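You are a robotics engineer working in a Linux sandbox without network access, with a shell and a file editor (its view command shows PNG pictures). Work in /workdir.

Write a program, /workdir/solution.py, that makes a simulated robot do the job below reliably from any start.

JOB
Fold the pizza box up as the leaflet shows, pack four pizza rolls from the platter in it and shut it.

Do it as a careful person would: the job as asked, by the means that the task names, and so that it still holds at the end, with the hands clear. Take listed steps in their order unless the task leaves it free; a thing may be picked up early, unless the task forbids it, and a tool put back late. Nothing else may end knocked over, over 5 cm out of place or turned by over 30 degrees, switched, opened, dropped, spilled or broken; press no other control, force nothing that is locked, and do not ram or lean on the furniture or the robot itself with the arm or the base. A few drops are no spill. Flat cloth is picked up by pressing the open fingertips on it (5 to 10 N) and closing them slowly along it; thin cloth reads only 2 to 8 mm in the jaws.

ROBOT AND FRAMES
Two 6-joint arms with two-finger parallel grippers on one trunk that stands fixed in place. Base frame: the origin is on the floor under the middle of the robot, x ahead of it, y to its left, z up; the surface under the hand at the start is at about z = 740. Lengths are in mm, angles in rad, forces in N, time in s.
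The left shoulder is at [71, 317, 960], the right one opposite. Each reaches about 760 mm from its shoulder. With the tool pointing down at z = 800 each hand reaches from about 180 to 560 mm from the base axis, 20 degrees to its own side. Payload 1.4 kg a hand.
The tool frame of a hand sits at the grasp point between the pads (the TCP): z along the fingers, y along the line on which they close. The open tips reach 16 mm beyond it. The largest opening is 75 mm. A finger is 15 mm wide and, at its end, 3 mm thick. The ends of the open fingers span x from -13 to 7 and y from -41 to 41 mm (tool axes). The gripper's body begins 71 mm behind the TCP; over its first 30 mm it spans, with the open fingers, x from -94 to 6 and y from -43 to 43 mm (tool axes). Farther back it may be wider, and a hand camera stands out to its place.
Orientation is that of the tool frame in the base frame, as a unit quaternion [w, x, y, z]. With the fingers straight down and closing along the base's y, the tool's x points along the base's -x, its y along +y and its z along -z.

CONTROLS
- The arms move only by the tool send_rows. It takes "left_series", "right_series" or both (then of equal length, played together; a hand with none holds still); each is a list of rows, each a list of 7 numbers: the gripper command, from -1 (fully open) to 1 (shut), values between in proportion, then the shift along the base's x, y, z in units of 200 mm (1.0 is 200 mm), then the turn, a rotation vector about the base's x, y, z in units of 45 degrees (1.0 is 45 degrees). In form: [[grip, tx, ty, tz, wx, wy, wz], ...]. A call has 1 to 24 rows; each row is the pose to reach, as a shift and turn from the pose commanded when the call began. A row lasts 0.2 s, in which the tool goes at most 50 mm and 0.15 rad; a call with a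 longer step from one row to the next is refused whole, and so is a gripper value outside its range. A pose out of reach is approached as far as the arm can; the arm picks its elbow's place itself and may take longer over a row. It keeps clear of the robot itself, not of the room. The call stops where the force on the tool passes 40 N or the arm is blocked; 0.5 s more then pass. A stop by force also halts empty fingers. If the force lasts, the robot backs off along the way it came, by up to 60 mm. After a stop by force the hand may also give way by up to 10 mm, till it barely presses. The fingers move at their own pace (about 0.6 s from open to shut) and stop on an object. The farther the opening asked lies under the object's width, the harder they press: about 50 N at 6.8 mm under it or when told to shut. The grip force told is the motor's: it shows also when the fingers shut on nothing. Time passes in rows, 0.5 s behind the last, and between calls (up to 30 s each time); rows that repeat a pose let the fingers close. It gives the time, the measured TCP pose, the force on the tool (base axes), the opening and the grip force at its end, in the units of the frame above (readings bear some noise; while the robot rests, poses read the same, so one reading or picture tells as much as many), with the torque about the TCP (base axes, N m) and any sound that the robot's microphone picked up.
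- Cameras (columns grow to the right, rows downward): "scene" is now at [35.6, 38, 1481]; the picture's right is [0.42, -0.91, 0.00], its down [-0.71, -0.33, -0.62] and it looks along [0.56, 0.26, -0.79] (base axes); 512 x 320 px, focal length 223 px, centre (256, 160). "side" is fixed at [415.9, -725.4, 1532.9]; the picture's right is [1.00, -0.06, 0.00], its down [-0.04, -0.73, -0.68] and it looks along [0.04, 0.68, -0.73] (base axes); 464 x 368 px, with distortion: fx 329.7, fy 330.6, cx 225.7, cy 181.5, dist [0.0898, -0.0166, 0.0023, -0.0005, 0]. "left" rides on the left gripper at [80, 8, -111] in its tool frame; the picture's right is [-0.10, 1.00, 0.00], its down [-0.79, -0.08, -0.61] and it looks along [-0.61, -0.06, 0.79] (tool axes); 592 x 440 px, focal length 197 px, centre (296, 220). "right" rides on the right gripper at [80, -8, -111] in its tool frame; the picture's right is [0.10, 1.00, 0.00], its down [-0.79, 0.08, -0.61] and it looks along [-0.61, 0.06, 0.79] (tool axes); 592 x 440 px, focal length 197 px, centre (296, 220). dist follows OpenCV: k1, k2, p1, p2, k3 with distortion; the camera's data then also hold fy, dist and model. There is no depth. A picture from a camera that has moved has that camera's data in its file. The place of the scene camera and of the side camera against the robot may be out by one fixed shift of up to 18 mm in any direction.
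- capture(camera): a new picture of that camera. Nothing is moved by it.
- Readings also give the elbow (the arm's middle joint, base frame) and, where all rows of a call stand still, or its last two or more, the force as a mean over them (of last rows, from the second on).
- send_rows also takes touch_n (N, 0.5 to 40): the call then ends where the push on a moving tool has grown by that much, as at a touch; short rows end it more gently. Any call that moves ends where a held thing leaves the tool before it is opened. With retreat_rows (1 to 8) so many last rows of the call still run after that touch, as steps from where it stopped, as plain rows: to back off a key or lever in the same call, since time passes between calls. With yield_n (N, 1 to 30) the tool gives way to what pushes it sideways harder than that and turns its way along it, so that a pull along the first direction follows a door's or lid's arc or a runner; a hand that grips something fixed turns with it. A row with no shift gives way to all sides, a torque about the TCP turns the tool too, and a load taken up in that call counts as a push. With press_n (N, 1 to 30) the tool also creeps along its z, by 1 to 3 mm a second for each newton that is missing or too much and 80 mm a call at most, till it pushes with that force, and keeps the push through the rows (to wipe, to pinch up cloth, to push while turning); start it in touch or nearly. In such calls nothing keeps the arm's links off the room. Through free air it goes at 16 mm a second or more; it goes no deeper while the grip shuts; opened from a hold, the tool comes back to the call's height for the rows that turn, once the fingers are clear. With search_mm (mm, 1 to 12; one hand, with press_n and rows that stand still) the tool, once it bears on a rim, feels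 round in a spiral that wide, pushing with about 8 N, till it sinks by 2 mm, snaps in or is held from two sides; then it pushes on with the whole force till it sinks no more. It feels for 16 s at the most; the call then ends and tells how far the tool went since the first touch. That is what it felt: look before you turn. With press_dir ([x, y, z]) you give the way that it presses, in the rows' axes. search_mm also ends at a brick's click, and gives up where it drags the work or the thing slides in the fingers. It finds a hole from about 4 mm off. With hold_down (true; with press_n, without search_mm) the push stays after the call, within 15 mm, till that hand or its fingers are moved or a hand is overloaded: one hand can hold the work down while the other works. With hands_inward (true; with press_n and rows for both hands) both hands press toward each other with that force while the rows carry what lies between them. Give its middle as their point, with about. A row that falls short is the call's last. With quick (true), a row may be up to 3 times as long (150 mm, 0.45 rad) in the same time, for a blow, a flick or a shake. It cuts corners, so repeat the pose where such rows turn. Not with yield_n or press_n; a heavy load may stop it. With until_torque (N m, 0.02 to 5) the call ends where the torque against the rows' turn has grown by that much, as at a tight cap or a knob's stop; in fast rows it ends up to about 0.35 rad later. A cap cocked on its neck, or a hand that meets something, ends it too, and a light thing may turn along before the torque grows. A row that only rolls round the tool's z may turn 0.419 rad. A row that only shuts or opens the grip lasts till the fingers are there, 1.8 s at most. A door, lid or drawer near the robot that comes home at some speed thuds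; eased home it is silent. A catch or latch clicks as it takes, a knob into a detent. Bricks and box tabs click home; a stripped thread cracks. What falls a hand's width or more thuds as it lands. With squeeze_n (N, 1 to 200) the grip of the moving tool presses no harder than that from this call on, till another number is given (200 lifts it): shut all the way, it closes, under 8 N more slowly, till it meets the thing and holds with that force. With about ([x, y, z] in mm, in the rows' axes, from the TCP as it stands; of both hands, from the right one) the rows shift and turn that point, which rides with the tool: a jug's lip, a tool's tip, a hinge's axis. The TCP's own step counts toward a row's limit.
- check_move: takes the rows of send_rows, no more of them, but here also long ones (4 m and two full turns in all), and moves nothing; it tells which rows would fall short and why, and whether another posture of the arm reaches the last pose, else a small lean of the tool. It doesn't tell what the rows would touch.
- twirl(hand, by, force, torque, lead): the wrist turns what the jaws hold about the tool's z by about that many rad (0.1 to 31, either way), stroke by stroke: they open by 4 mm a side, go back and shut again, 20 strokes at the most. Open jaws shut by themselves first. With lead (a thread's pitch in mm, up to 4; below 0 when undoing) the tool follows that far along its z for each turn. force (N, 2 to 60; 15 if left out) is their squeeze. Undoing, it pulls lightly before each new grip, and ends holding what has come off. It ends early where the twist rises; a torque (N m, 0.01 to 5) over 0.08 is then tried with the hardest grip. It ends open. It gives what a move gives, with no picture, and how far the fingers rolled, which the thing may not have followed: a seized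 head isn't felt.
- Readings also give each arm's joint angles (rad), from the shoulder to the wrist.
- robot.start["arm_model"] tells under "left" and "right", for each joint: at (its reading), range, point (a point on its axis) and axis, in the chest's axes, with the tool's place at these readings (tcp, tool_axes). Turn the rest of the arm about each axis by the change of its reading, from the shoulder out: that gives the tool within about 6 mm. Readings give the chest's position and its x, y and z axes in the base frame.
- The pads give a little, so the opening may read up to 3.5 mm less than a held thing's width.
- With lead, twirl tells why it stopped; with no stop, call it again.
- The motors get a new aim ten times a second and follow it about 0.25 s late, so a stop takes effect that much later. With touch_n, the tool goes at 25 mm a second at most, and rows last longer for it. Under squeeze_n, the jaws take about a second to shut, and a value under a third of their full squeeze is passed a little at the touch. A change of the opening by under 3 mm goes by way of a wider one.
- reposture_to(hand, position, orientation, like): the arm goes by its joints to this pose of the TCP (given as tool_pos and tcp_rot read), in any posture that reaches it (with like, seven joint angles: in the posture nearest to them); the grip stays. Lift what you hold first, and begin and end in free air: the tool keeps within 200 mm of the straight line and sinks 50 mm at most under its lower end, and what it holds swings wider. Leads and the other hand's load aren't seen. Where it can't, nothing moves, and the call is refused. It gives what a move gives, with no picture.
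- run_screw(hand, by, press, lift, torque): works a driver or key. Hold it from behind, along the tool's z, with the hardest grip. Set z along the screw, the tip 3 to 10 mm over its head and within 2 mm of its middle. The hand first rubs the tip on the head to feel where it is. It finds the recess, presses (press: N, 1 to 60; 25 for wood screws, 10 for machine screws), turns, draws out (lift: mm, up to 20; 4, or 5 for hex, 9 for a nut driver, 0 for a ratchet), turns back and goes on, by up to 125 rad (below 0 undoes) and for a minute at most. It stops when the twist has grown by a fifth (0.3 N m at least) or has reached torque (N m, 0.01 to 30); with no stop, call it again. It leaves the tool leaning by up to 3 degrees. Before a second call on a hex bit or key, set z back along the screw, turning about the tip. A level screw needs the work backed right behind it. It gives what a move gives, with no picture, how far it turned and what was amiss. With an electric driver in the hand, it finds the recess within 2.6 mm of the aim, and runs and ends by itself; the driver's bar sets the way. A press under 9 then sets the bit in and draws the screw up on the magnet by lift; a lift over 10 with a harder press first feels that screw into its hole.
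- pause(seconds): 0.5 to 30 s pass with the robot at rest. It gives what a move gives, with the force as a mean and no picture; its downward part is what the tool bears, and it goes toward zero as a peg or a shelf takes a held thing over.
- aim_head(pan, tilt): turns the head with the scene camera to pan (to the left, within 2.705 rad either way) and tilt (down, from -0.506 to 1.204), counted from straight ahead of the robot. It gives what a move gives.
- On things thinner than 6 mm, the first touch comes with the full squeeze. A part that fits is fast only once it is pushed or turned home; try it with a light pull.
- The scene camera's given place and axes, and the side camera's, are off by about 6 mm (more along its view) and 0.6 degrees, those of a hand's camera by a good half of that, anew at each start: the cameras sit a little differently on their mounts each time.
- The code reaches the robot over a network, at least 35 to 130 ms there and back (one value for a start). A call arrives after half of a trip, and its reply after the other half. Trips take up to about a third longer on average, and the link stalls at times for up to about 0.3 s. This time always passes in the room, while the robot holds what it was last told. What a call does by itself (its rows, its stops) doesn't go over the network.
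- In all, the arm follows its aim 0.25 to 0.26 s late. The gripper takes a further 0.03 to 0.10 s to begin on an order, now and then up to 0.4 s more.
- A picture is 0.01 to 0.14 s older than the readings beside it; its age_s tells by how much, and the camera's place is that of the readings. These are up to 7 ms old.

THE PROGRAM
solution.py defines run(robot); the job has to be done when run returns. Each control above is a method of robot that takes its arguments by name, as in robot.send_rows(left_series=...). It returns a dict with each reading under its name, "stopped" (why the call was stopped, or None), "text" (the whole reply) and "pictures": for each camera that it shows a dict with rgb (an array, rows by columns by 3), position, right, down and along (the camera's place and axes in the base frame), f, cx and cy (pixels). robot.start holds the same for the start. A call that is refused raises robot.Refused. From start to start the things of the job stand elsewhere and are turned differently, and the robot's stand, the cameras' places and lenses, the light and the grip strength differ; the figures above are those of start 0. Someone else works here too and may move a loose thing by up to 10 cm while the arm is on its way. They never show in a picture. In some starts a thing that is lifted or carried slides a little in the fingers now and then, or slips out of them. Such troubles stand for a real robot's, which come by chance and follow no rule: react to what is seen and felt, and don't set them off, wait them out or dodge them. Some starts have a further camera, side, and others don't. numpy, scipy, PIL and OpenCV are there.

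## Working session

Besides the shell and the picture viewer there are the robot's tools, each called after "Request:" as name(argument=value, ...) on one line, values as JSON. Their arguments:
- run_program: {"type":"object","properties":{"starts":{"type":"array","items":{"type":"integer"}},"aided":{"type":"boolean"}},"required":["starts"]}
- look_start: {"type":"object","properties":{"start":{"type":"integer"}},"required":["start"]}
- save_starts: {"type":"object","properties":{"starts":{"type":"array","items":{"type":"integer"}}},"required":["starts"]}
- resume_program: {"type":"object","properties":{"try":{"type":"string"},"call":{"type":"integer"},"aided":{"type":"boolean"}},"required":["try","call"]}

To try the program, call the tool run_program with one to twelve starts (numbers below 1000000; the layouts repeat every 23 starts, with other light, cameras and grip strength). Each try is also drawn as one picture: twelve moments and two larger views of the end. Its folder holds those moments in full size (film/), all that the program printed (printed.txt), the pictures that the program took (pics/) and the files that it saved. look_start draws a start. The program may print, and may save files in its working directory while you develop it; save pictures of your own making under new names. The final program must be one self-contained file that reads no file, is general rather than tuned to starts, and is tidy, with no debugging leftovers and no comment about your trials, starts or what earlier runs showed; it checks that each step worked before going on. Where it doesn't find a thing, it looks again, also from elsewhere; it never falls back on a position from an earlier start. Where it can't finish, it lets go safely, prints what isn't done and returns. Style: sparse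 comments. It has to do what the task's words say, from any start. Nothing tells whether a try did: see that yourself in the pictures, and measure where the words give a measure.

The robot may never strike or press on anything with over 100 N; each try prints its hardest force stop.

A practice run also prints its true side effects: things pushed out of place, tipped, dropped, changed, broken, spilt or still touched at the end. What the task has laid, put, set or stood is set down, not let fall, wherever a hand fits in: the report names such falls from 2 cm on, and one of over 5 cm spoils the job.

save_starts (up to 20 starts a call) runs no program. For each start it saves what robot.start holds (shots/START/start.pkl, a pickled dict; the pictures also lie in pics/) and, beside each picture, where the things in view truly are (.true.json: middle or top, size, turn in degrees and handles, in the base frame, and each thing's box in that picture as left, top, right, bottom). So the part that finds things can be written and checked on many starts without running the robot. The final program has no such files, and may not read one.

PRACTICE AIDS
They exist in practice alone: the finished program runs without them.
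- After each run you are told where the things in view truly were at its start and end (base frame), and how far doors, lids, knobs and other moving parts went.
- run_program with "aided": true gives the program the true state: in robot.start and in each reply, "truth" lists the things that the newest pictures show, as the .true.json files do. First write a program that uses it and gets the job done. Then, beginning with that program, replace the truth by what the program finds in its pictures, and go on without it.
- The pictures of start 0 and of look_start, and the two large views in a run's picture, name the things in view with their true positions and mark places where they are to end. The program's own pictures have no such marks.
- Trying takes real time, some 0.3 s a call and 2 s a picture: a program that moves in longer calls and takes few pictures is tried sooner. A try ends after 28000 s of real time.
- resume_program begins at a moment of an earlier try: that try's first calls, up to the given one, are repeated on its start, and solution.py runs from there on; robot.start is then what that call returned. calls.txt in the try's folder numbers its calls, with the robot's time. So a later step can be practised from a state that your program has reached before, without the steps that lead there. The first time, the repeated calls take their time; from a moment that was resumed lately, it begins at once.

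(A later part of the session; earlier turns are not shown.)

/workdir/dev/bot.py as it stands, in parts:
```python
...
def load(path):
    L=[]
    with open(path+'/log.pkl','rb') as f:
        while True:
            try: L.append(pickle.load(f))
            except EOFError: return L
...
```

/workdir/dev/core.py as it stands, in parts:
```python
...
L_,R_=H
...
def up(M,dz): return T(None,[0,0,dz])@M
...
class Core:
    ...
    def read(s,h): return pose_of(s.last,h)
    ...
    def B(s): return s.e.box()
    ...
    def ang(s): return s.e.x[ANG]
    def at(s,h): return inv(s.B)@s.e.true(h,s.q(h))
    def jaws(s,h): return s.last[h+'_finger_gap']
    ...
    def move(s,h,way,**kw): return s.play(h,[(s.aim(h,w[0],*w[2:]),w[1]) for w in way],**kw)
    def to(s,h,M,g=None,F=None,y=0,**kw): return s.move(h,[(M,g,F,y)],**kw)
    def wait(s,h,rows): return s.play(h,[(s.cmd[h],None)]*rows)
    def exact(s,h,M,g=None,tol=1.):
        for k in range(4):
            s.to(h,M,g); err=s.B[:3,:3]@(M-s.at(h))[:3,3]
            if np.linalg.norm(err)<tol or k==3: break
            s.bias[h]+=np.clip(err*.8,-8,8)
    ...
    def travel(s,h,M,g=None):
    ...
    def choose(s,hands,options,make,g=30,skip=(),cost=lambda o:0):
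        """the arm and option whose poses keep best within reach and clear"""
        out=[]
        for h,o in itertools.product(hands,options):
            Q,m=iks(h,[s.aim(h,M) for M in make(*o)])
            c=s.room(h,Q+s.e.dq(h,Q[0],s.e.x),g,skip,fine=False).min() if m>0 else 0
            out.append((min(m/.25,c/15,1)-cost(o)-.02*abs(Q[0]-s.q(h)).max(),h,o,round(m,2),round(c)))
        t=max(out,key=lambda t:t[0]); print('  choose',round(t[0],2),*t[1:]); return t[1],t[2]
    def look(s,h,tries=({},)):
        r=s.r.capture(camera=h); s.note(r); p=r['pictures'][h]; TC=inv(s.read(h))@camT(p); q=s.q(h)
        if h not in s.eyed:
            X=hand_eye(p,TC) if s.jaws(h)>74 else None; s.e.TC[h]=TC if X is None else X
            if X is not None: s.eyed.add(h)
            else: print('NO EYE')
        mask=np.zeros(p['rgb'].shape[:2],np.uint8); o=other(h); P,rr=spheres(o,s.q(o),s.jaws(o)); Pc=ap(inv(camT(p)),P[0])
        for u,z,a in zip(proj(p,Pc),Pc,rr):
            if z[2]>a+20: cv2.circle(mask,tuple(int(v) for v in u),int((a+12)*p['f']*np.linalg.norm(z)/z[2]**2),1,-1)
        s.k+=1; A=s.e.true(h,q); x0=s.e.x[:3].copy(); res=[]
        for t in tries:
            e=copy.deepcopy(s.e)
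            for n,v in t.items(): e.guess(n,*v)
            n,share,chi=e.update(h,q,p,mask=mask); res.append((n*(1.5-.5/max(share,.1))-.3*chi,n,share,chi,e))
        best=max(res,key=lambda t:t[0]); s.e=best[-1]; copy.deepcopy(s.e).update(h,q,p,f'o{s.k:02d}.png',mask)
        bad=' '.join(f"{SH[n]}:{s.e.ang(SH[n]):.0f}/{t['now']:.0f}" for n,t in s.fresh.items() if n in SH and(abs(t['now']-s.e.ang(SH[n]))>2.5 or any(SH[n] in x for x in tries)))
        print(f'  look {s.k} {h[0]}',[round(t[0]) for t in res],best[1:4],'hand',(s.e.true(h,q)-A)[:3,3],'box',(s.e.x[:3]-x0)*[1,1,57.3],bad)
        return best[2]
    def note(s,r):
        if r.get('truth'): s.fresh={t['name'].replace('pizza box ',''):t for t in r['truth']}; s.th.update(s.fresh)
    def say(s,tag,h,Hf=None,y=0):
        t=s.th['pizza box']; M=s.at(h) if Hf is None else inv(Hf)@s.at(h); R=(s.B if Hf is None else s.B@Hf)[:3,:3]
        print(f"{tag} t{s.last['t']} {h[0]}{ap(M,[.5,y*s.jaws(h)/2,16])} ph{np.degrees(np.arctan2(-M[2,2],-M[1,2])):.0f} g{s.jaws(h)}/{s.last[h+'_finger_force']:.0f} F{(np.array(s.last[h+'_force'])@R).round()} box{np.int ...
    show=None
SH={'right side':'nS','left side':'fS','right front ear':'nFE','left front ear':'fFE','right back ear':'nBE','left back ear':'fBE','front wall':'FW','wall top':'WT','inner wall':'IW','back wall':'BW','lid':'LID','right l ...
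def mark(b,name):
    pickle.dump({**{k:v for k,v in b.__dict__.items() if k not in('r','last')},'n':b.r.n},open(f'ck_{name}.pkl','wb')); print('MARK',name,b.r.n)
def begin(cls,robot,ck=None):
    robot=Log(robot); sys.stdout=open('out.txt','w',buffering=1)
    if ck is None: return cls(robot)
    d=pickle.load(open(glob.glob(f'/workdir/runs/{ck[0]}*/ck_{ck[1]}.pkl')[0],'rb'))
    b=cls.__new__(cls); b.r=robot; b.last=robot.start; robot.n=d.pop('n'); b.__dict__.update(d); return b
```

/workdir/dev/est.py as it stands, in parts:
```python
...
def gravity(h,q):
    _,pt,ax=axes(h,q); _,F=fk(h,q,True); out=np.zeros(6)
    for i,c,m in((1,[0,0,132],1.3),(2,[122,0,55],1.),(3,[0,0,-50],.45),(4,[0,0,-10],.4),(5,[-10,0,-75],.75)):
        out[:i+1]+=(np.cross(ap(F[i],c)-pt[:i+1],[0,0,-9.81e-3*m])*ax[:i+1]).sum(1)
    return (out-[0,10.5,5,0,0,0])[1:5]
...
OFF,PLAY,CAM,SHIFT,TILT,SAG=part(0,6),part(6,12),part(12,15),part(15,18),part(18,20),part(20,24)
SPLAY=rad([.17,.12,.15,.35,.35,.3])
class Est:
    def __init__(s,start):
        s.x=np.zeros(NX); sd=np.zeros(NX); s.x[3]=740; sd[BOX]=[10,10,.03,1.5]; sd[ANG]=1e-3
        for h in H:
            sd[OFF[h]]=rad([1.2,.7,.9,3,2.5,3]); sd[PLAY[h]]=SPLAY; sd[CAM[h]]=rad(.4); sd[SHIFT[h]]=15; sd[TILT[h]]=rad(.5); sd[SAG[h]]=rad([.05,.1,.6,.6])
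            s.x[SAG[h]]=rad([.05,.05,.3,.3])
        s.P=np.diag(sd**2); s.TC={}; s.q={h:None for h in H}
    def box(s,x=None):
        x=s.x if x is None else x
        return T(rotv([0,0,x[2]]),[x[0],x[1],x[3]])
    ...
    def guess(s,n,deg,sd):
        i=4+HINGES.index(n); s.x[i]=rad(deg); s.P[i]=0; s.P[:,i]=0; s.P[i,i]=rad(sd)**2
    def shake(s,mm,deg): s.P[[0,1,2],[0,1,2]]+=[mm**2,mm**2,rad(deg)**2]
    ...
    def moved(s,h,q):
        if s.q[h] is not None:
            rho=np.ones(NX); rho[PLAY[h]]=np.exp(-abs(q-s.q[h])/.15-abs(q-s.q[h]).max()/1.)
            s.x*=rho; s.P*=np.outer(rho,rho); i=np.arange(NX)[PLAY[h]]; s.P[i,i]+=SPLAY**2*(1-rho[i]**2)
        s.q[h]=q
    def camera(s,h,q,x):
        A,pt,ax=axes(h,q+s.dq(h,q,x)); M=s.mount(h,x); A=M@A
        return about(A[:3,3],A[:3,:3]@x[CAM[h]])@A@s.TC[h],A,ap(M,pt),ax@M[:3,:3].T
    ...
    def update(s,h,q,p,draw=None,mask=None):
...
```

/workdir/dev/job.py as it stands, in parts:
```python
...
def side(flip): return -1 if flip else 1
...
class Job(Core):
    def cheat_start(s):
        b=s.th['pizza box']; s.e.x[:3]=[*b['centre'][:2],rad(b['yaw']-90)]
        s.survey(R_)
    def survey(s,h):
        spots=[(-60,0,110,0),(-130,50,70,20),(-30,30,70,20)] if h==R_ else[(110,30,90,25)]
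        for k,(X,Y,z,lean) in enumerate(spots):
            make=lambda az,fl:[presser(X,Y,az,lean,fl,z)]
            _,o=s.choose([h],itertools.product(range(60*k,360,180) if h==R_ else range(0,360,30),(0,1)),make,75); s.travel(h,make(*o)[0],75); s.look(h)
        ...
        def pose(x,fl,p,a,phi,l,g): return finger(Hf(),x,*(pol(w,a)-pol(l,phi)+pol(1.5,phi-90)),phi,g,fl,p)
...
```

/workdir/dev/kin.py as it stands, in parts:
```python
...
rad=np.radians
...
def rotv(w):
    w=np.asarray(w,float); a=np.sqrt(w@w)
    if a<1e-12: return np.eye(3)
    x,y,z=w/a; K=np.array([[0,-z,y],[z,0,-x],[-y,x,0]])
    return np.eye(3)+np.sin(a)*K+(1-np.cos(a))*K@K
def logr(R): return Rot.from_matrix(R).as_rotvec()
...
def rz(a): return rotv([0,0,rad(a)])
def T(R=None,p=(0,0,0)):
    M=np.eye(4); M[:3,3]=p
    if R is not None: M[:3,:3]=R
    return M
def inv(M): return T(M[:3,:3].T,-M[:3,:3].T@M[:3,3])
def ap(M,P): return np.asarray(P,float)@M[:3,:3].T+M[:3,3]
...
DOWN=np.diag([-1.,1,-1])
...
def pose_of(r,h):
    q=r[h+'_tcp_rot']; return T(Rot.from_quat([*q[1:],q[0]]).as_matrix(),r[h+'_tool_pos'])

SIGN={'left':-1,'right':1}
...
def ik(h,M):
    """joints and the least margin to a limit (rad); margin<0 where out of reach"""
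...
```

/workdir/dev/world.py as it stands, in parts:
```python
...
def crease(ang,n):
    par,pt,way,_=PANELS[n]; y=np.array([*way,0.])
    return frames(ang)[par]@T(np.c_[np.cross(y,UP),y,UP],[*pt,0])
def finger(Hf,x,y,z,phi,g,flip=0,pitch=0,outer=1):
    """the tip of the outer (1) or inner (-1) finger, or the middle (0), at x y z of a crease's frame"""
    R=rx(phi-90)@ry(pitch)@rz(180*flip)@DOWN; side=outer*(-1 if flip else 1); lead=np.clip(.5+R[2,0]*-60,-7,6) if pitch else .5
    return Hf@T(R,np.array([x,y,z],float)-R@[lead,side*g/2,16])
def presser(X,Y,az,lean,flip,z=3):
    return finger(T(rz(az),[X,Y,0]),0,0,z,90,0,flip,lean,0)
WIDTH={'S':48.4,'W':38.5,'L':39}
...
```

Request:
run_program(starts=[12,1], aided=true)

```text
start 12: the program ran to its end; ended at 139 s after 73 calls; force stops 0; side effects: none; picture: runs/033_start12/film.png
truly, at the start (base frame, mm): pizza box middle [390.0, -195.0, 741.0], turned -178.0 degrees; pizza roll middle [379.0, 193.0, 754.0], turned -41.0 degrees; pizza box inside top [390.0, -197.0, 743.0], turned -178.0 degrees; pizza roll middle [506.0, 207.0, 754.0], turned -161.0 degrees; pizza roll middle [441.0, 264.0, 754.0], turned 119.0 degrees; pizza roll middle [444.0, 136.0, 754.0], turned 39.0 degrees; pizza box right front ear middle [270.0, -76.0, 741.0], turned to -0.0 degrees (shut 90.0, open 0.0); pizza box wall top middle [385.0, -47.0, 741.0], turned to -0.0 degrees (shut 90.0, open 0.0); pizza box front wall middle [386.0, -74.0, 741.0], turned to -0.0 degrees (shut 90.0, open 0.0); pizza box inner wall middle [384.0, -20.0, 741.0], turned to 0.0 degrees (shut 90.0, open 0.0); pizza box right side middle [274.0, -199.0, 741.0], turned to 0.0 degrees (shut 90.0, open 0.0); platter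 middle [443.0, 200.0, 745.0], turned -41.0 degrees; pizza box left front ear middle [501.0, -69.0, 741.0], turned to -0.0 degrees (shut 90.0, open 0.0); pizza box right back ear middle [278.0, -319.0, 741.0], turned to 0.0 degrees (shut 90.0, open 0.0); pizza box left side middle [505.0, -192.0, 741.0], turned to 0.0 degrees (shut 90.0, open 0.0); pizza box back wall middle [394.0, -316.0, 741.0], turned to -0.0 degrees (shut 90.0, open 0.0)
truly, at the end (base frame, mm): pizza box middle [390.0, -195.0, 741.0], turned -178.0 degrees; pizza roll middle [379.0, 193.0, 754.0], turned -41.0 degrees; pizza box inside top [390.0, -197.0, 743.0], turned -178.0 degrees; pizza roll middle [506.0, 207.0, 754.0], turned -161.0 degrees; pizza roll middle [441.0, 264.0, 754.0], turned 119.0 degrees; pizza roll middle [444.0, 136.0, 754.0], turned 39.0 degrees; pizza box right lid wing middle [292.0, -438.0, 741.0], turned to 0.0 degrees (shut 90.0, open 0.0); pizza box lid flap middle [401.0, -542.0, 741.0], turned to 0.0 degrees (shut 90.0, open 0.0); pizza box lid middle [397.0, -431.0, 741.0], turned to 0.0 degrees (shut 90.0, open 0.0); pizza box right back ear middle [278.0, -319.0, 741.0], turned to 0.0 degrees (shut 90.0, open 0.0); pizza box left lid wing middle [503.0, -431.0, 741.0], turned to 0.0 degrees (shut 90.0, open 0.0); pizza box back wall middle [394.0, -316.0, 741.0], turned to -0.0 degrees (shut 90.0, open 0.0)
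truly, parts that move: pizza box right front ear turns from 90 (shut) to 0 (open) degrees: -0 at the start, -0 to -0 on the way, -0 at the end; pizza box wall top turns from 90 (shut) to 0 (open) degrees: -0 at the start, -0 to -0 on the way, -0 at the end; pizza box front wall turns from 90 (shut) to 0 (open) degrees: -0 at the start, -0 to -0 on the way, -0 at the end; pizza box inner wall turns from 90 (shut) to 0 (open) degrees: 0 at the start, 0 to 0 on the way, 0 at the end; pizza box right side turns from 90 (shut) to 0 (open) degrees: 0 at the start, 0 to 0 on the way, 0 at the end; pizza box left front ear turns from 90 (shut) to 0 (open) degrees: -0 at the start, -0 to -0 on the way, -0 at the end; pizza box right back ear turns from 90 (shut) to 0 (open) degrees: 0 at the start, 0 to 0 on the way, 0 at the end; pizza box left side turns from 90 (shut) to 0 (open) degrees: 0 at the start, 0 to 0 on the way, 0 at the end

start 1: the program ran to its end; ended at 173 s after 81 calls; force stops 0; side effects: none; picture: runs/033_start1/film.png
truly, at the start (base frame, mm): pizza box middle [354.0, -84.0, 741.0], turned -179.0 degrees; pizza roll middle [319.0, 268.0, 754.0], turned 167.0 degrees; pizza box inside top [354.0, -86.0, 743.0], turned -179.0 degrees; pizza roll middle [405.0, 278.0, 754.0], turned -113.0 degrees; pizza roll middle [331.0, 175.0, 754.0], turned 7.0 degrees; pizza roll middle [416.0, 185.0, 754.0], turned 87.0 degrees; pizza box right side middle [238.0, -86.0, 741.0], turned to 0.0 degrees (shut 90.0, open 0.0); pizza box right front ear middle [237.0, 37.0, 741.0], turned to -0.0 degrees (shut 90.0, open 0.0); pizza box front wall middle [352.0, 37.0, 741.0], turned to -0.0 degrees (shut 90.0, open 0.0); pizza box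 wall top middle [352.0, 64.0, 741.0], turned to -0.0 degrees (shut 90.0, open 0.0); platter middle [368.0, 226.0, 745.0], turned 7.0 degrees; pizza box inner wall middle [352.0, 91.0, 741.0], turned to 0.0 degrees (shut 90.0, open 0.0); pizza box right back ear middle [240.0, -206.0, 741.0], turned to 0.0 degrees (shut 90.0, open 0.0); pizza box back wall middle [355.0, -205.0, 741.0], turned to -0.0 degrees (shut 90.0, open 0.0); pizza box left side middle [469.0, -83.0, 741.0], turned to 0.0 degrees (shut 90.0, open 0.0); pizza box left front ear middle [468.0, 40.0, 741.0], turned to -0.0 degrees (shut 90.0, open 0.0)
truly, at the end (base frame, mm): pizza box middle [354.0, -84.0, 741.0], turned -179.0 degrees; pizza roll middle [319.0, 268.0, 754.0], turned 167.0 degrees; pizza box inside top [354.0, -86.0, 743.0], turned -179.0 degrees; pizza roll middle [405.0, 278.0, 754.0], turned -113.0 degrees; pizza roll middle [331.0, 175.0, 754.0], turned 7.0 degrees; pizza roll middle [416.0, 185.0, 754.0], turned 87.0 degrees; pizza box lid flap middle [358.0, -431.0, 741.0], turned to 0.0 degrees (shut 90.0, open 0.0); pizza box right lid wing middle [251.0, -325.0, 741.0], turned to 0.0 degrees (shut 90.0, open 0.0); pizza box lid middle [357.0, -320.0, 741.0], turned to 0.0 degrees (shut 90.0, open 0.0); pizza box left lid wing middle [462.0, -322.0, 741.0], turned to 0.0 degrees (shut 90.0, open 0.0); pizza box right back ear middle [240.0, -206.0, 741.0], turned to 0.0 degrees (shut 90.0, open 0.0)
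truly, parts that move: pizza box right side turns from 90 (shut) to 0 (open) degrees: 0 at the start, 0 to 0 on the way, 0 at the end; pizza box right front ear turns from 90 (shut) to 0 (open) degrees: -0 at the start, -0 to -0 on the way, -0 at the end; pizza box front wall turns from 90 (shut) to 0 (open) degrees: -0 at the start, -0 to -0 on the way, -0 at the end; pizza box wall top turns from 90 (shut) to 0 (open) degrees: -0 at the start, -0 to -0 on the way, -0 at the end; pizza box inner wall turns from 90 (shut) to 0 (open) degrees: 0 at the start, 0 to 0 on the way, 0 at the end; pizza box right back ear turns from 90 (shut) to 0 (open) degrees: 0 at the start, 0 to 0 on the way, 0 at the end; pizza box back wall turns from 90 (shut) to 0 (open) degrees: -0 at the start, -0 to -0 on the way, -0 at the end; pizza box left side turns from 90 (shut) to 0 (open) degrees: 0 at the start, 0 to 0 on the way, 0 at the end
```

```bash
cd /workdir; grep -h "look\|EYE" runs/033_start12/out.txt | cut -c1-90 | head -36 | awk '{printf "%s %s %s%s%s | ", $2,$3,$5,$6,$7} END{print ""}'; cat > dev/cal2.py <<'E'
import sys; sys.path.insert(0,'/workdir/dev')
from job import *
import est
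est.SPLAY*=4
out={}
for run in('033_start12','033_start1'):
    L=load('/workdir/runs/'+run); e=Est(L[0][2]); b=[t for t in L[0][2]['truth'] if t['name']=='pizza box'][0]; e.x[:3]=[*b['centre'][:2],rad(b['yaw']-90)]; D=[]
    TC=pickle.load(open(f'/workdir/runs/{run}/ck_all.pkl','rb'))['e'].TC; e.TC=TC
    for name,kw,r in L:
        if name!='capture': last=r; continue
        h=kw['camera']; p=r['pictures'][h]; q=ik(h,pose_of(last,h))[0]; o=e.update(h,q,p)
        c=copy.deepcopy(e); c.P=np.eye(NX)*1e-10; i=np.arange(NX)[PLAY[h]]; c.P[i,i]=rad(2)**2; o=c.update(h,q,p)
        C,A,pt,ax=c.camera(h,q,c.x); B=c.box(); Jc=np.r_[ax.T,np.cross(ax,A[:3,3]-pt).T]; Rb=np.kron(np.eye(2),B[:3,:3].T)
        S=Rb@Jc@c.P[np.ix_(i,i)]@Jc.T@Rb.T
        D.append((h,q,inv(B)@C,S,o,TC[h]))
    out[run]=(D,b)
    print(run,[(d[4][0],d[4][1]) for d in D]); print(np.median([np.sqrt(np.diag(d[3]))*[573,573,573,1,1,1] for d in D],0))
pickle.dump(out,open('tmp/cal2.pkl','wb'))
E
python3 dev/cal2.py
cat > dev/cal3.py <<'E'
import sys; sys.path.insert(0,'/workdir/dev')
from job import *
from scipy.optimize import least_squares
out=pickle.load(open('tmp/cal2.pkl','rb'))
def model(h,q,P,g):
    s=SIGN[h]; A=np.eye(4); q=q+P['off']+np.r_[0,P['sag']*g,0]
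    for i,(p,w) in enumerate((([60,-300*s,960],[0,0,s*q[0]]),([20,0,0],[0,q[1],0]),([0,0,264],[0,q[2]-np.pi/2,0]),([245,0,60],[0,q[3]-np.pi/2,0]),([0,0,-74],[-s*(q[4]-np.pi/2),0,0]),([0,0,0],[0,0,-s*q[5]]))):
        A=A@T(rotv(P['mis'][3*i:3*i+3]),p+P['len'][3*i:3*i+3])@T(rotv(w))
    return A@T(DOWN,[-44,0,-166.3])@T(rotv(P['cam'][:3]),P['cam'][3:]*100)
for run,(D,b) in out.items():
  for h in H:
    DD=[d for d in D if d[0]==h and d[4][1]>.88 and d[4][0]>90]; G=[gravity(h,d[1]) for d in DD]; print(run,h,len(DD))
    for name,mis,ln in(('base',[1,1,0]+[0]*15,0),('mis',[1]*18,0),('len',[1,1,0]+[0]*15,1),('both',[1]*18,1)):
        sd={'box':np.array([.01,15,15,15]),'off':np.ones(6)*.05,'sag':rad([.2,.3,1,1]),'mis':np.array(mis)*.03+1e-9,'len':np.ones(18)*(5*ln+1e-6),'cam':np.ones(6)*.01}
        def unpack(x):
            P={};k=0
            for n,v in sd.items(): P[n]=x[k:k+len(v)]*v; k+=len(v)
            return P
        def res(x,raw=False):
            P=unpack(x); B=T(rz(b['yaw']-90)@rotv([0,0,P['box'][0]]),np.array([*b['centre'][:2],740])+P['box'][1:]); R=[]
            for (h_,q,C,S,o,TC),g in zip(DD,G):
                M=inv(B)@model(h,q,P,g); A=C@inv(TC); r=np.r_[logr(A[:3,:3]@M[:3,:3].T),A[:3,3]-M[:3,3]]
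                R.append(r if raw else np.linalg.solve(np.linalg.cholesky(S+np.diag([.003**2]*3+[1]*3)),r))
            return np.array(R) if raw else np.r_[np.ravel(R),x]
        f=least_squares(res,np.zeros(sum(map(len,sd.values()))),max_nfev=8); P=unpack(f.x)
        print('  ',name,round(2*f.cost),'rms',np.round(res(f.x,1).std(0)*[573,573,573,1,1,1],1),'off',np.degrees(P['off']),'sag',np.degrees(P['sag'])*10,'mis',np.degrees(P['mis'])[:2 if name in('base','len') else 18],P['len'] if name=='len' else '')
E
python3 dev/cal3.py
```

```text
EYE   | 1 r (320,0.91,3.3) | 2 r (224,0.91,6.9) | 3 r (242,0.97,1.8) | 4 r (329,0.86,0.7) | 5 r (241,0.95,1.4) | 6 r (294,0.88,1.0) | 7 r (314,0.91,0.1) | 8 r (266,0.92,0.3) | 9 r (332,0.94,0.4) | 10 r (266,0.98,0.6) | 11 r (137,0.95,1.2) | 12 r (219,0.99,0.8) | 13 r (268,0.89,0.3) | 14 r (320,0.88,0.5) | 15 r (229,0.95,0.9) | 16 r (238,0.98,0.4) | 17 r (206,0.92,0.2) | 18 r (371,0.92,0.4) | 19 r (297,0.91,0.3) | 20 r (251,0.94,0.1) | 21 r (317,0.9,0.5) | 22 r (251,1.0,1.0) | 23 l (379,0.93,0.2) | 24 l (355,0.9,0.1) | 25 l (363,0.9,0.2) | 26 l (318,0.93,0.5) | 27 l (303,0.98,0.1) | 28 l (384,0.96,0.0) | 29 l (330,0.96,0.1) | 30 l (350,0.94,0.2) | 31 l (334,0.97,0.3) | 32 l (348,0.89,0.1) | 33 l (314,0.93,0.1) | 34 l (448,0.98,0.1) | 
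033_start12 [(320, 0.91), (222, 0.91), (242, 0.99), (331, 0.86), (242, 0.95), (294, 0.88), (316, 0.92), (266, 0.92), (331, 0.94), (267, 0.98), (138, 0.92), (217, 0.98), (266, 0.89), (320, 0.88), (228, 0.95), (238, 0.98), (196, 0.88), (370, 0.92), (299, 0.91), (251, 0.94), (316, 0.89), (249, 0.99), (378, 0.93), (355, 0.9), (361, 0.89), (319, 0.94), (301, 0.96), (384, 0.96), (327, 0.96), (350, 0.94), (333, 0.96), (347, 0.89), (314, 0.93), (446, 0.97)]
[2.  1.2 0.9 0.4 0.5 0.5]
033_start1 [(320, 0.97), (225, 0.92), (248, 0.94), (252, 0.93), (352, 0.89), (312, 0.92), (309, 0.94), (225, 0.87), (361, 0.96), (153, 0.85), (289, 0.91), (320, 0.89), (216, 0.9), (213, 0.87), (264, 0.9), (384, 0.91), (303, 0.93), (312, 0.87), (330, 0.99), (215, 0.97), (188, 0.95), (445, 0.96), (222, 0.94), (266, 0.92), (227, 0.95), (317, 0.91), (368, 0.96), (250, 0.94), (256, 0.97), (191, 0.96), (291, 0.95), (335, 0.9), (246, 0.96), (213, 0.95)]
[2.2 1.2 0.8 0.4 0.6 0.4]
033_start12 left 12
   base 21 rms [0.9 1.1 1.1 0.5 0.7 0.5] off [-0.4  0.   0.6  0.3 -0.4 -1.5] sag [0.5 1.1 7.  5.1] mis [ 0.1 -0.7] 
   mis 18 rms [1.1 1.1 0.9 0.5 0.6 0.4] off [-0.1  0.   0.4  0.4 -0.2 -1.1] sag [0.4 1.1 6.5 4.4] mis [ 0.4 -0.7  0.1 -0.3  0.   0.1  0.   0.1  0.  -0.   0.2  0.2 -0.1 -0.7 -0.  -0.1  0.3 -0.4] 
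   len 17 rms [1.  1.  1.  0.4 0.6 0.4] off [-0.5  0.4  0.3  0.2 -0.2 -1.7] sag [ 0.2 -0.   6.3  5. ] mis [ 0.1 -0.4] [ 0.3 -0.4 -0.  -1.7 -0.1 -0.   0.1 -0.1 -0.5  0.1 -0.1 -0.  -0.8 -0.1  1.2 -0.8 -2.7  1.1]
   both 16 rms [1.1 1.  0.9 0.4 0.6 0.4] off [-0.3  0.2  0.2  0.  -0.2 -1.2] sag [0.2 0.1 6.3 4.2] mis [ 0.2 -0.4  0.1 -0.1  0.1  0.1  0.1  0.1  0.   0.   0.   0.1 -0.1 -0.1  0.  -0.1  0.3 -0.4] 
033_start12 right 18
   base 77 rms [2.2 3.2 2.5 1.5 0.5 0.5] off [-0.1  0.9  0.1 -0.9  0.1 -6.6] sag [ 0.7  0.1 10.1 12.4] mis [ 0.2 -0.8] 
   mis 71 rms [2.1 3.  2.4 1.4 0.5 0.6] off [-0.2  0.7 -0.1 -0.3  0.2 -4.7] sag [ 0.7 -0.1  9.9 11.7] mis [ 0.2 -0.8 -0.1  0.1  0.3  0.1  0.2 -0.   0.1  0.2 -0.1 -0.2 -0.1 -0.4  0.5 -0.1  0.1  1.7] 
   len 76 rms [2.2 3.2 2.5 1.5 0.5 0.5] off [-0.1  0.9  0.  -0.8  0.1 -6.6] sag [ 0.6  0.3 10.1 10.8] mis [ 0.2 -0.8] [-0.2  0.5  0.2 -0.4 -0.1  0.2  0.6 -0.1 -1.   0.2 -0.1 -0.6  0.  -0.1 -0.6  0.   0.7  1.3]
   both 70 rms [2.1 3.1 2.4 1.5 0.5 0.6] off [-0.   0.7 -0.  -0.5  0.2 -4.7] sag [ 0.6  0.1  9.6 10.2] mis [ 0.2 -0.8 -0.  -0.   0.2  0.   0.3 -0.   0.1  0.3 -0.2 -0.2 -0.1 -0.2  0.5 -0.1  0.1  1.7] 
033_start1 left 12
   base 35 rms [2.3 1.3 1.5 0.7 0.7 0.7] off [-0.4  1.3 -0.2  2.9  0.5  1.5] sag [-0.1  0.9  9.5 12.8] mis [-0.5 -0.8] 
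   mis 22 rms [2.2 1.4 0.8 0.6 0.5 0.6] off [ 0.1  1.  -0.3  2.3  0.7  0.9] sag [-0.2  0.9 10.2  5.9] mis [-0.3 -0.9 -0.  -1.2  0.4  0.  -0.2 -0.1  0.6 -0.4  0.8  0.8  0.2  0.1 -0.6  0.2 -0.2  0.3] 
   len 28 rms [2.3 1.2 1.4 0.4 0.6 0.7] off [-0.4  1.4 -0.1  2.3  0.6  1.5] sag [-0.8  0.5  9.   8.1] mis [-0.3 -0.5] [ 1.3 -0.4 -0.2 -0.  -0.3 -0.2  1.  -0.3 -1.  -3.1 -0.3  0.9 -1.  -0.3 -1.7 -1.  -0.4  5. ]
   both 18 rms [2.3 1.2 0.8 0.3 0.4 0.6] off [ 0.1  1.1 -0.2  1.6  0.7  1. ] sag [-0.7  0.3  9.4  3.7] mis [-0.1 -0.7 -0.  -1.   0.4 -0.  -0.2 -0.1  0.5 -0.4  0.6  0.6  0.3  0.5 -0.5  0.3 -0.2  0.3] 
033_start1 right 18
   base 38 rms [2.1 1.1 1.  0.6 0.6 0.4] off [0.2 0.8 0.7 5.3 0.5 2.9] sag [0.2 0.2 7.5 9.4] mis [ 0.1 -1.4] 
   mis 35 rms [2.  1.  1.  0.6 0.5 0.4] off [0.3 0.5 0.7 3.3 0.4 2. ] sag [0.3 0.5 7.4 9.5] mis [ 0.1 -1.4  0.1  0.3  0.2 -0.   0.   0.2 -0.1 -0.1  1.2 -0.1 -0.1  0.6 -0.1 -0.1  0.1 -0.7] 
   len 36 rms [2.1 1.1 1.  0.6 0.6 0.3] off [0.2 1.  1.3 4.6 0.5 2.8] sag [0.2 0.7 6.3 9. ] mis [ 0.1 -1.3] [ 2.5 -0.1 -0.3 -0.7 -0.  -0.4 -0.2 -0.  -0.4  0.5 -0.   2.5 -0.1 -0.   1.3 -0.1  0.8 -0.1]
   both 34 rms [2.  1.  1.  0.6 0.5 0.3] off [0.1 0.7 0.7 2.8 0.3 2. ] sag [0.2 0.8 6.5 8.9] mis [ 0.1 -1.3  0.1  0.3  0.2  0.  -0.1  0.3 -0.1 -0.2  1.  -0.1 -0.1  0.9 -0.1 -0.1  0.2 -0.7] 
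```

```bash
cd /workdir; python3 - <<'E'
s=open('dev/est.py').read()
s=s.replace("SPLAY=rad([.17,.12,.15,.35,.35,.3])","SPLAY=rad([.2,.15,.2,.45,.45,.35])")
s=s.replace("rad([1.2,.7,.9,3,2.5,3])","rad([.8,.8,.8,3,2,3.5])").replace("sd[SAG[h]]=rad([.05,.1,.6,.6])","sd[SAG[h]]=rad([.04,.05,.25,.3])").replace("s.x[SAG[h]]=rad([.05,.05,.3,.3])","s.x[SAG[h]]=rad([.04,.06,.85,.85]); s.x[TILT[h]]=rad([0,-.6])")
open('dev/est.py','w').write(s)
s=open('dev/core.py').read()
s=s.replace("""        for t in tries:
            e=copy.deepcopy(s.e)
            for n,v in t.items(): e.guess(n,*v)
            n,share,chi=e.update(h,q,p,mask=mask); res.append((n*(1.5-.5/max(share,.1))-.3*chi,n,share,chi,e))
        best=max(res,key=lambda t:t[0]); s.e=best[-1]; copy.deepcopy(s.e).update(h,q,p,f'o{s.k:02d}.png',mask)
""","""        for wide in(0,1,2.5):
            for t in tries:
                e=copy.deepcopy(s.e); e.moved(h,q); i=np.arange(NX)[PLAY[h]]; e.P[i,i]+=(2*wide*SPLAY)**2; e.shake(5*wide,2*wide)
                for n,v in t.items(): e.guess(n,*v)
                n,share,chi=e.update(h,q,p,mask=mask); res.append((n*(1.5-.5/max(share,.1))*(1-.04*wide)-.3*chi,n,share,chi,e))
            best=max(res,key=lambda t:t[0])
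            if best[2]>.84: break
        copy.deepcopy(best[-1]).update(h,q,p,f'o{s.k:02d}.png',mask)
        if h in s.eyed: s.e=best[-1]
""")
s=s.replace("print(f'  look {s.k} {h[0]}',","if s.loud or best[2]<.8 or bad: print(f'  look {s.k} {h[0]}',").replace("    show=None","    show=None; loud=0")
s=s.replace("t=max(out,key=lambda t:t[0]); print(","t=max(out,key=lambda t:t[0])\n        if s.loud or t[0]<.3: print(").replace("*t[1:]); return t[1],t[2]","*t[1:])\n        return t[1],t[2]")
open('dev/core.py','w').write(s)
s=open('dev/job.py').read()
s=s.replace("spots=[(-60,0,110,0),(-130,50,70,20),(-30,30,70,20)] if h==R_ else[(110,30,90,25)]","spots=[(-20,0,50,0),(-130,20,90,20),(-230,30,90,20),(-30,30,70,20)] if h==R_ else[(60,0,50,0),(110,30,90,25)]")
open('dev/job.py','w').write(s)
E
cat > dev/exp.py <<'E'
from job import *
def trial(s,n,w,x,d,sq,N,rows,top=112,S=3,phi=87.3,hands=(R_,)):
    Hf=lambda:crease(s.ang,n); pose=lambda x,fl,phi,g:finger(Hf(),x,-d,1.5,phi,g,fl,0,-1); g0=min(w+d+8,75)
    h,o=s.choose(hands,itertools.product([x],(0,1)),lambda *o:[up(pose(*o,88,g0),45),pose(*o,88,g0),pose(*o,120,50)],70); y=-side(o[1]); out=[]
    now=lambda:[t['now'] for k,t in s.th.items() if SH.get(k)==n][0]
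    def say(tag):
        M=inv(Hf())@s.at(h); g=s.jaws(h); a,b=ap(M,[[.5,y*g/2,16],[.5,-y*g/2,16]])
        out.append(f"{tag} ph{np.degrees(np.arctan2(-M[2,2],-M[1,2])):.0f} g{g}/{s.last[h+'_finger_force']:.0f} F{(np.array(s.last[h+'_force'])@(s.B@Hf())[:3,:3]).round()[1:]} a{now()}")
    Fo=Hf()[:3,:3]@[0,-S,-N]
    s.travel(h,up(pose(*o,phi,g0),45),g0); s.look(h); s.exact(h,up(pose(*o,phi,g0),3.5),g0)
    s.to(h,pose(*o,phi,g0),g0,Fo,y*g0/2); g=w+d
    s.move(h,[(pose(*o,phi,g),g-25,Fo,y*g/2)]*3,squeeze_n=sq); say('shut')
    s.move(h,[(pose(*o,u,g-(u-87)**2/200),g-25,Fo,y*g/2) for u in np.linspace(phi,top,rows+1)[1:]],turn=.149,step=49); say('roll')
    s.wait(h,8); say('held'); s.to(h,pose(*o,top,g),g0,None,squeeze_n=200); s.to(h,up(pose(*o,90,g0),45),g0); s.e.shake(2,1)
    s.e.guess(n,now(),1); print(n,dict(d=d,sq=sq,N=N,rows=rows),' | '.join(out),'=>',now()); return now()
def run(robot):
    s=begin(Job,robot); s.cheat_start(); mark(s,'seen')
    for n,w,x in(('fS',48.4,0),('fW',38.5,-10),('nW',38.5,-10),('FL',39,0),('nS',48.4,0)):
        for a in((13,7,14,3),(13,12,21,3),(13,18,28,3)):
            if trial(s,n,w,x,*a)>4: break
E
```

```text
(no output)
```

Request:
run_program(starts=[12], aided=true)

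```text
start 12: the program ran to its end; ended at 195 s after 145 calls; force stops 0; side effects: none; picture: runs/034_start12/film.png
truly, at the start (base frame, mm): pizza box middle [390.0, -195.0, 741.0], turned -178.0 degrees; pizza roll middle [379.0, 193.0, 754.0], turned -41.0 degrees; pizza box inside top [390.0, -197.0, 743.0], turned -178.0 degrees; pizza roll middle [506.0, 207.0, 754.0], turned -161.0 degrees; pizza roll middle [441.0, 264.0, 754.0], turned 119.0 degrees; pizza roll middle [444.0, 136.0, 754.0], turned 39.0 degrees; pizza box right front ear middle [270.0, -76.0, 741.0], turned to -0.0 degrees (shut 90.0, open 0.0); pizza box wall top middle [385.0, -47.0, 741.0], turned to -0.0 degrees (shut 90.0, open 0.0); pizza box front wall middle [386.0, -74.0, 741.0], turned to -0.0 degrees (shut 90.0, open 0.0); pizza box inner wall middle [384.0, -20.0, 741.0], turned to 0.0 degrees (shut 90.0, open 0.0); pizza box right side middle [274.0, -199.0, 741.0], turned to 0.0 degrees (shut 90.0, open 0.0); platter middle [443.0, 200.0, 745.0], turned -41.0 degrees; pizza box left front ear middle [501.0, -69.0, 741.0], turned to -0.0 degrees (shut 90.0, open 0.0); pizza box right back ear middle [278.0, -319.0, 741.0], turned to 0.0 degrees (shut 90.0, open 0.0); pizza box left side middle [505.0, -192.0, 741.0], turned to 0.0 degrees (shut 90.0, open 0.0); pizza box back wall middle [394.0, -316.0, 741.0], turned to -0.0 degrees (shut 90.0, open 0.0)
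truly, at the end (base frame, mm): pizza box middle [398.0, -198.0, 741.0], turned -178.0 degrees; pizza roll middle [379.0, 193.0, 754.0], turned -41.0 degrees; pizza box inside top [398.0, -200.0, 743.0], turned -178.0 degrees; pizza roll middle [506.0, 207.0, 754.0], turned -161.0 degrees; pizza roll middle [441.0, 264.0, 754.0], turned 119.0 degrees; pizza roll middle [444.0, 136.0, 754.0], turned 39.0 degrees; pizza box right side middle [283.0, -201.0, 746.0], turned to 11.8 degrees (shut 90.0, open 0.0); pizza box right front ear middle [279.0, -79.0, 747.0], turned to 0.2 degrees (shut 90.0, open 0.0); pizza box right back ear middle [286.0, -322.0, 746.0], turned to 0.2 degrees (shut 90.0, open 0.0); pizza box front wall middle [394.0, -77.0, 742.0], turned to 0.2 degrees (shut 90.0, open 0.0); pizza box back wall middle [401.0, -319.0, 742.0], turned to 0.0 degrees (shut 90.0, open 0.0); pizza box wall top middle [393.0, -50.0, 742.0], turned to -0.0 degrees (shut 90.0, open 0.0); pizza box inner wall middle [393.0, -23.0, 742.0], turned to -0.0 degrees (shut 90.0, open 0.0); pizza box left side middle [513.0, -195.0, 744.0], turned to 6.4 degrees (shut 90.0, open 0.0); pizza box right lid wing middle [299.0, -441.0, 745.0], turned to 11.8 degrees (shut 90.0, open 0.0); pizza box left front ear middle [509.0, -72.0, 744.0], turned to 0.1 degrees (shut 90.0, open 0.0)
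truly, parts that move: pizza box right front ear turns from 90 (shut) to 0 (open) degrees: -0 at the start, -0 to 0.2 on the way, 0.2 at the end; pizza box wall top turns from 90 (shut) to 0 (open) degrees: -0 at the start, -0 to -0 on the way, -0 at the end; pizza box front wall turns from 90 (shut) to 0 (open) degrees: -0 at the start, -0 to 0.3 on the way, 0.2 at the end; pizza box inner wall turns from 90 (shut) to 0 (open) degrees: 0 at the start, 0 to 0 on the way, -0 at the end; pizza box right side turns from 90 (shut) to 0 (open) degrees: 0 at the start, 0 to 33.1 on the way, 11.8 at the end; pizza box left front ear turns from 90 (shut) to 0 (open) degrees: -0 at the start, -0 to 0.1 on the way, 0.1 at the end; pizza box right back ear turns from 90 (shut) to 0 (open) degrees: 0 at the start, 0 to 0.2 on the way, 0.2 at the end; pizza box left side turns from 90 (shut) to 0 (open) degrees: 0 at the start, 0 to 6.4 on the way, 6.4 at the end
```

```bash
cd /workdir; dev/o
```

```text
NO EYE
MARK seen 8
fS {'d': 13, 'sq': 7, 'N': 14, 'rows': 3} shut ph88 g58.3/8 F[ 8. 13.] a0.1 | roll ph110 g37.9/0 F[ 1. 16.] a0.0 | held ph110 g36.4/0 F[ 1. 14.] a0.0 => 0.0
fS {'d': 13, 'sq': 12, 'N': 21, 'rows': 3} shut ph88 g60.4/14 F[ 2. 21.] a0.2 | roll ph110 g42.4/0 F[ 2. 22.] a6.4 | held ph109 g35.4/0 F[ 1. 21.] a6.4 => 6.4
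fW {'d': 13, 'sq': 7, 'N': 14, 'rows': 3} shut ph87 g52.4/8 F[ 3. 15.] a0.2 | roll ph110 g28.1/0 F[-1. 15.] a0.2 | held ph110 g25.8/0 F[ 1. 15.] a0.2 => 0.2
fW {'d': 13, 'sq': 12, 'N': 21, 'rows': 3} shut ph87 g54.0/11 F[ 3. 20.] a0.3 | roll ph108 g26.7/0 F[-0. 22.] a0.3 | held ph108 g25.9/0 F[ 1. 20.] a0.3 => 0.3
fW {'d': 13, 'sq': 18, 'N': 28, 'rows': 3} shut ph87 g53.2/15 F[ 3. 27.] a0.6 | roll ph108 g31.9/0 F[-2. 28.] a6.7 | held ph108 g25.3/0 F[-1. 27.] a6.7 => 6.7
nW {'d': 13, 'sq': 7, 'N': 14, 'rows': 3} shut ph88 g48.6/13 F[ 6. 16.] a0.7 | roll ph111 g31.9/0 F[ 6. 15.] a0.6 | held ph111 g25.6/0 F[ 2. 13.] a0.6 => 0.6
nW {'d': 13, 'sq': 12, 'N': 21, 'rows': 3} shut ph88 g50.1/10 F[ 2. 22.] a0.7 | roll ph110 g27.8/0 F[ 6. 20.] a2.7 | held ph110 g25.9/0 F[-0. 20.] a2.7 => 2.7
nW {'d': 13, 'sq': 18, 'N': 28, 'rows': 3} shut ph88 g48.8/10 F[ 1. 26.] a2.8 | roll ph113 g37.4/13 F[ 1. 26.] a29.6 | held ph113 g36.9/16 F[ 3. 26.] a29.4 => 11.8
FL {'d': 13, 'sq': 7, 'N': 14, 'rows': 3} shut ph87 g52.0/8 F[ 2. 15.] a0.4 | roll ph111 g34.9/0 F[ 2. 14.] a1.3 | held ph110 g26.8/0 F[ 1. 15.] a1.3 => 1.3
FL {'d': 13, 'sq': 12, 'N': 21, 'rows': 3} shut ph87 g52.9/12 F[ 0. 21.] a1.4 | roll ph111 g50.5/9 F[ 3. 21.] a34.8 | held ph111 g50.4/9 F[ 3. 22.] a34.8 => 14.2
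nS {'d': 13, 'sq': 7, 'N': 14, 'rows': 3} shut ph88 g57.4/13 F[ 6. 15.] a0.1 | roll ph111 g39.9/0 F[ 2. 10.] a0.3 | held ph110 g36.1/0 F[ 4. 12.] a0.3 => 0.3
nS {'d': 13, 'sq': 12, 'N': 21, 'rows': 3} shut ph88 g59.7/9 F[ 3. 22.] a0.2 | roll ph109 g35.4/0 F[ 4. 19.] a2.0 | held ph109 g35.5/0 F[ 4. 19.] a2.0 => 2.0
nS {'d': 13, 'sq': 18, 'N': 28, 'rows': 3} shut ph88 g59.2/15 F[ 1. 27.] a2.0 | roll ph112 g55.9/10 F[ 5. 27.] a33.1 | held ph113 g45.0/15 F[ 6. 26.] a28.8 => 11.8
```

```bash
cd /workdir; cat > dev/job.py <<'E'
from core import *
def side(flip): return -1 if flip else 1
def pol(r,a): return r*np.array([np.cos(rad(a)),np.sin(rad(a))])
SPAN={'S':(0,-45,45),'W':(-10,20,-40),'L':(0,-35,35)}
class Job(Core):
    def cheat_start(s):
        b=s.th['pizza box']; s.e.x[:3]=[*b['centre'][:2],rad(b['yaw']-90)]
        s.survey(R_)
    def now(s,n): return [t['now'] for k,t in s.th.items() if SH.get(k)==n][0]
    def survey(s,h):
        spots=[(-20,0,50,0),(-130,20,90,20),(-230,30,90,20),(-30,30,70,20)] if h==R_ else[(60,0,50,0),(110,30,90,25)]
        for k,(X,Y,z,lean) in enumerate(spots):
            make=lambda az,fl:[presser(X,Y,az,lean,fl,z)]
            _,o=s.choose([h],itertools.product(range(60*k,360,180) if h==R_ else range(0,360,30),(0,1)),make,75); s.travel(h,make(*o)[0],75); s.look(h)
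    def pinch(s,n,d=13,sq=18,N=29,top=124,phi=87.3,rows=5):
        w=WIDTH[n[-1]]; Hf=lambda:crease(s.ang,n); pose=lambda x,fl,phi,g:finger(Hf(),x,-d,1.5,phi,g,fl,0,-1); g0=min(w+d+8,75)
        h,o=s.choose([R_],itertools.product(SPAN[n[-1]],(0,1)),lambda *o:[up(pose(*o,88,g0),45),pose(*o,88,g0),pose(*o,top,50)],70,(),lambda o:abs(o[0])/200)
        y=-side(o[1]); F=Hf()[:3,:3]@[0,-3,-N]; a0=s.now(n)
        s.travel(h,up(pose(*o,phi,g0),45),g0); s.look(h); s.exact(h,up(pose(*o,phi,g0),3.5),g0)
        s.to(h,pose(*o,phi,g0),g0,F,y*g0/2); g=w+d
        s.move(h,[(pose(*o,phi,g),g-25,F,y*g/2)]*3,squeeze_n=sq); g1=s.jaws(h)
        s.move(h,[(pose(*o,u,g-(u-87)**2/300),g-25,F,y*g/2) for u in np.linspace(phi,top,rows+1)[1:]],turn=.149,step=49); g2=s.jaws(h); a1=s.now(n)
        s.wait(h,3); held=s.last[h+'_finger_force']>4; g3=s.jaws(h)
        s.to(h,pose(*o,top,g),g0,None,squeeze_n=200); s.to(h,up(pose(*o,90,g0),45),g0); s.e.shake(2,1)
        print(f'pinch {n} d{d} sq{sq} N{N} ph{phi} a{a0} g {g1} {g2} {g3} peak {a1} held {held} => {s.now(n)}')
        a=s.e.ang(n); s.look(h,[{n:(b,3)} for b in(a+1,a+8,a+16)]); return held
    def crimp(s,n,peak,turn=125,leans=(55,65,75,84)):
        w=WIDTH[n[-1]]; Hf=lambda:crease(s.ang,n)
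        def depth(a0,phi): return min((w*np.sin(rad(a0))-.5)/np.sin(rad(phi)),w*.45)
        def pose(x,fl,a,phi,l,g): return finger(Hf(),x,*(pol(w,a)-pol(l,phi)+pol(1.5,phi-90)),phi,g,fl)
        def make(x,fl,phi):
            a0=s.e.ang(n); phi=max(phi,a0); l=depth(a0,phi); return [up(pose(x,fl,a0,phi,l,20),45)]+[pose(x,fl,a,max(a,phi),l,20) for a in(a0,90,turn)]
        h,o=s.choose([R_],itertools.product(SPAN[n[-1]],(0,1),leans),make,20,(n,),lambda o:abs(o[0])/200+(max(o[2],s.e.ang(n))-45)/150)
        s.travel(h,make(*o)[0],30); s.look(h); a0=s.e.ang(n); phi=max(o[2],a0); l=depth(a0,phi); P=lambda a,ph,g:pose(*o[:2],a,ph,l,g)
        g=min(l*np.tan(rad(phi-a0))+3,w*.8); out=T(None,Hf()[:3,:3]@[0,*pol(3,phi-90)]); print('crimp',n,o,'l',round(l),'g',round(g)); y=side(o[1]); s.show=[n]
        s.exact(h,out@P(a0,phi,g+7),g+7)
        s.move(h,[(P(a0,phi,g),0)]*2); s.say('shut',h,Hf(),y)
        s.move(h,[(P(t,max(t,phi),3),0) for t in np.linspace(a0,turn,12)[1:]]); s.say('turned',h,Hf(),y)
        if s.jaws(h)<1: print('LOST')
        r=w-l; g=l+8
        def push(a,k=1):
            ph=np.interp(a,[turn,turn+30],[turn,100]); f=k*240/r; F=pol(f,a+90)-pol(f*np.tan(rad(min(180-a,25))),a)
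            return finger(Hf(),o[0],*(pol(r,a)+pol(1.5,a-90)),ph,g,o[1]),g,Hf()[:3,:3]@[0,*F],y*g/2
        s.move(h,[push(turn,.3),push(turn+3,.7)]+[push(a) for a in np.linspace(turn+7,peak,7)]); s.say('pushed',h,Hf(),y)
        s.wait(h,15); s.say('held',h,Hf(),y)
        s.move(h,[push(a,k) for a,k in zip(np.linspace(peak,turn,5),np.linspace(.8,.3,5))]+[(finger(Hf(),o[0],*(pol(r,85)+pol(4,0)),90,g,o[1]),g)])
        s.to(h,finger(Hf(),o[0],*(pol(w+35,88)+pol(4,0)),90,g,o[1])); s.e.shake(6,3); s.look(h,[{n:(a,6)} for a in(a0+8,60,80,100)])
E
cat > dev/exp.py <<'E'
from job import *
def run(robot):
    s=begin(Job,robot,('034','seen'))
    for n,peak in(('nS',155),('fS',155)):
        for k in range(5):
            if s.pinch(n): break
        mark(s,n+'0'); s.crimp(n,peak); mark(s,n)
E
```

```text
(no output)
```

Request:
resume_program(try="034_start12", call=8, aided=true)

```text
start 12: the program ran to its end; ended at 159 s after 104 calls; force stops 2, the hardest at 44 N; side effects: none; picture: runs/035_start12/film.png
truly, at the start (base frame, mm): pizza box middle [390.0, -195.0, 741.0], turned -178.0 degrees; pizza roll middle [379.0, 193.0, 754.0], turned -41.0 degrees; pizza box inside top [390.0, -197.0, 743.0], turned -178.0 degrees; pizza roll middle [506.0, 207.0, 754.0], turned -161.0 degrees; pizza roll middle [441.0, 264.0, 754.0], turned 119.0 degrees; pizza roll middle [444.0, 136.0, 754.0], turned 39.0 degrees; pizza box right front ear middle [270.0, -76.0, 741.0], turned to -0.0 degrees (shut 90.0, open 0.0); pizza box wall top middle [385.0, -47.0, 741.0], turned to -0.0 degrees (shut 90.0, open 0.0); pizza box front wall middle [386.0, -74.0, 741.0], turned to -0.0 degrees (shut 90.0, open 0.0); pizza box inner wall middle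 [384.0, -20.0, 741.0], turned to 0.0 degrees (shut 90.0, open 0.0); pizza box right side middle [274.0, -199.0, 741.0], turned to 0.0 degrees (shut 90.0, open 0.0); platter middle [443.0, 200.0, 745.0], turned -41.0 degrees; pizza box left front ear middle [501.0, -69.0, 741.0], turned to -0.0 degrees (shut 90.0, open 0.0); pizza box right back ear middle [278.0, -319.0, 741.0], turned to 0.0 degrees (shut 90.0, open 0.0); pizza box left side middle [505.0, -192.0, 741.0], turned to 0.0 degrees (shut 90.0, open 0.0); pizza box back wall middle [394.0, -316.0, 741.0], turned to -0.0 degrees (shut 90.0, open 0.0)
truly, at the end (base frame, mm): pizza box middle [389.0, -220.0, 741.0], turned -178.0 degrees; pizza roll middle [379.0, 193.0, 754.0], turned -41.0 degrees; pizza box inside top [389.0, -222.0, 743.0], turned -178.0 degrees; pizza roll middle [506.0, 207.0, 754.0], turned -161.0 degrees; pizza roll middle [441.0, 264.0, 754.0], turned 119.0 degrees; pizza roll middle [444.0, 136.0, 754.0], turned 39.0 degrees; pizza box left side middle [502.0, -216.0, 751.0], turned to 23.7 degrees (shut 90.0, open 0.0); pizza box left back ear middle [506.0, -337.0, 751.0], turned to 0.1 degrees (shut 90.0, open 0.0); pizza box left front ear middle [498.0, -94.0, 751.0], turned to 0.1 degrees (shut 90.0, open 0.0); pizza box back wall middle [393.0, -341.0, 742.0], turned to 0.0 degrees (shut 90.0, open 0.0); pizza box front wall middle [385.0, -99.0, 742.0], turned to 0.2 degrees (shut 90.0, open 0.0); pizza box wall top middle [384.0, -72.0, 742.0], turned to -0.0 degrees (shut 90.0, open 0.0); pizza box right side middle [285.0, -224.0, 762.0], turned to 59.1 degrees (shut 90.0, open 0.0); pizza box inner wall middle [383.0, -45.0, 742.0], turned to -0.0 degrees (shut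 90.0, open 0.0); pizza box right back ear middle [289.0, -344.0, 762.0], turned to 0.1 degrees (shut 90.0, open 0.0); pizza box right front ear middle [281.0, -101.0, 762.0], turned to -0.0 degrees (shut 90.0, open 0.0)
truly, parts that move: pizza box right front ear turns from 90 (shut) to 0 (open) degrees: -0 at the start, -0 to -0 on the way, -0 at the end; pizza box wall top turns from 90 (shut) to 0 (open) degrees: -0 at the start, -0 to -0 on the way, -0 at the end; pizza box front wall turns from 90 (shut) to 0 (open) degrees: -0 at the start, -0 to 0.4 on the way, 0.2 at the end; pizza box inner wall turns from 90 (shut) to 0 (open) degrees: 0 at the start, 0 to 0 on the way, -0 at the end; pizza box right side turns from 90 (shut) to 0 (open) degrees: 0 at the start, 0 to 123.3 on the way, 59.1 at the end; pizza box left front ear turns from 90 (shut) to 0 (open) degrees: -0 at the start, -0 to 0.1 on the way, 0.1 at the end; pizza box right back ear turns from 90 (shut) to 0 (open) degrees: 0 at the start, 0 to 0.1 on the way, 0.1 at the end; pizza box left side turns from 90 (shut) to 0 (open) degrees: 0 at the start, 0 to 66.4 on the way, 23.7 at the end
```

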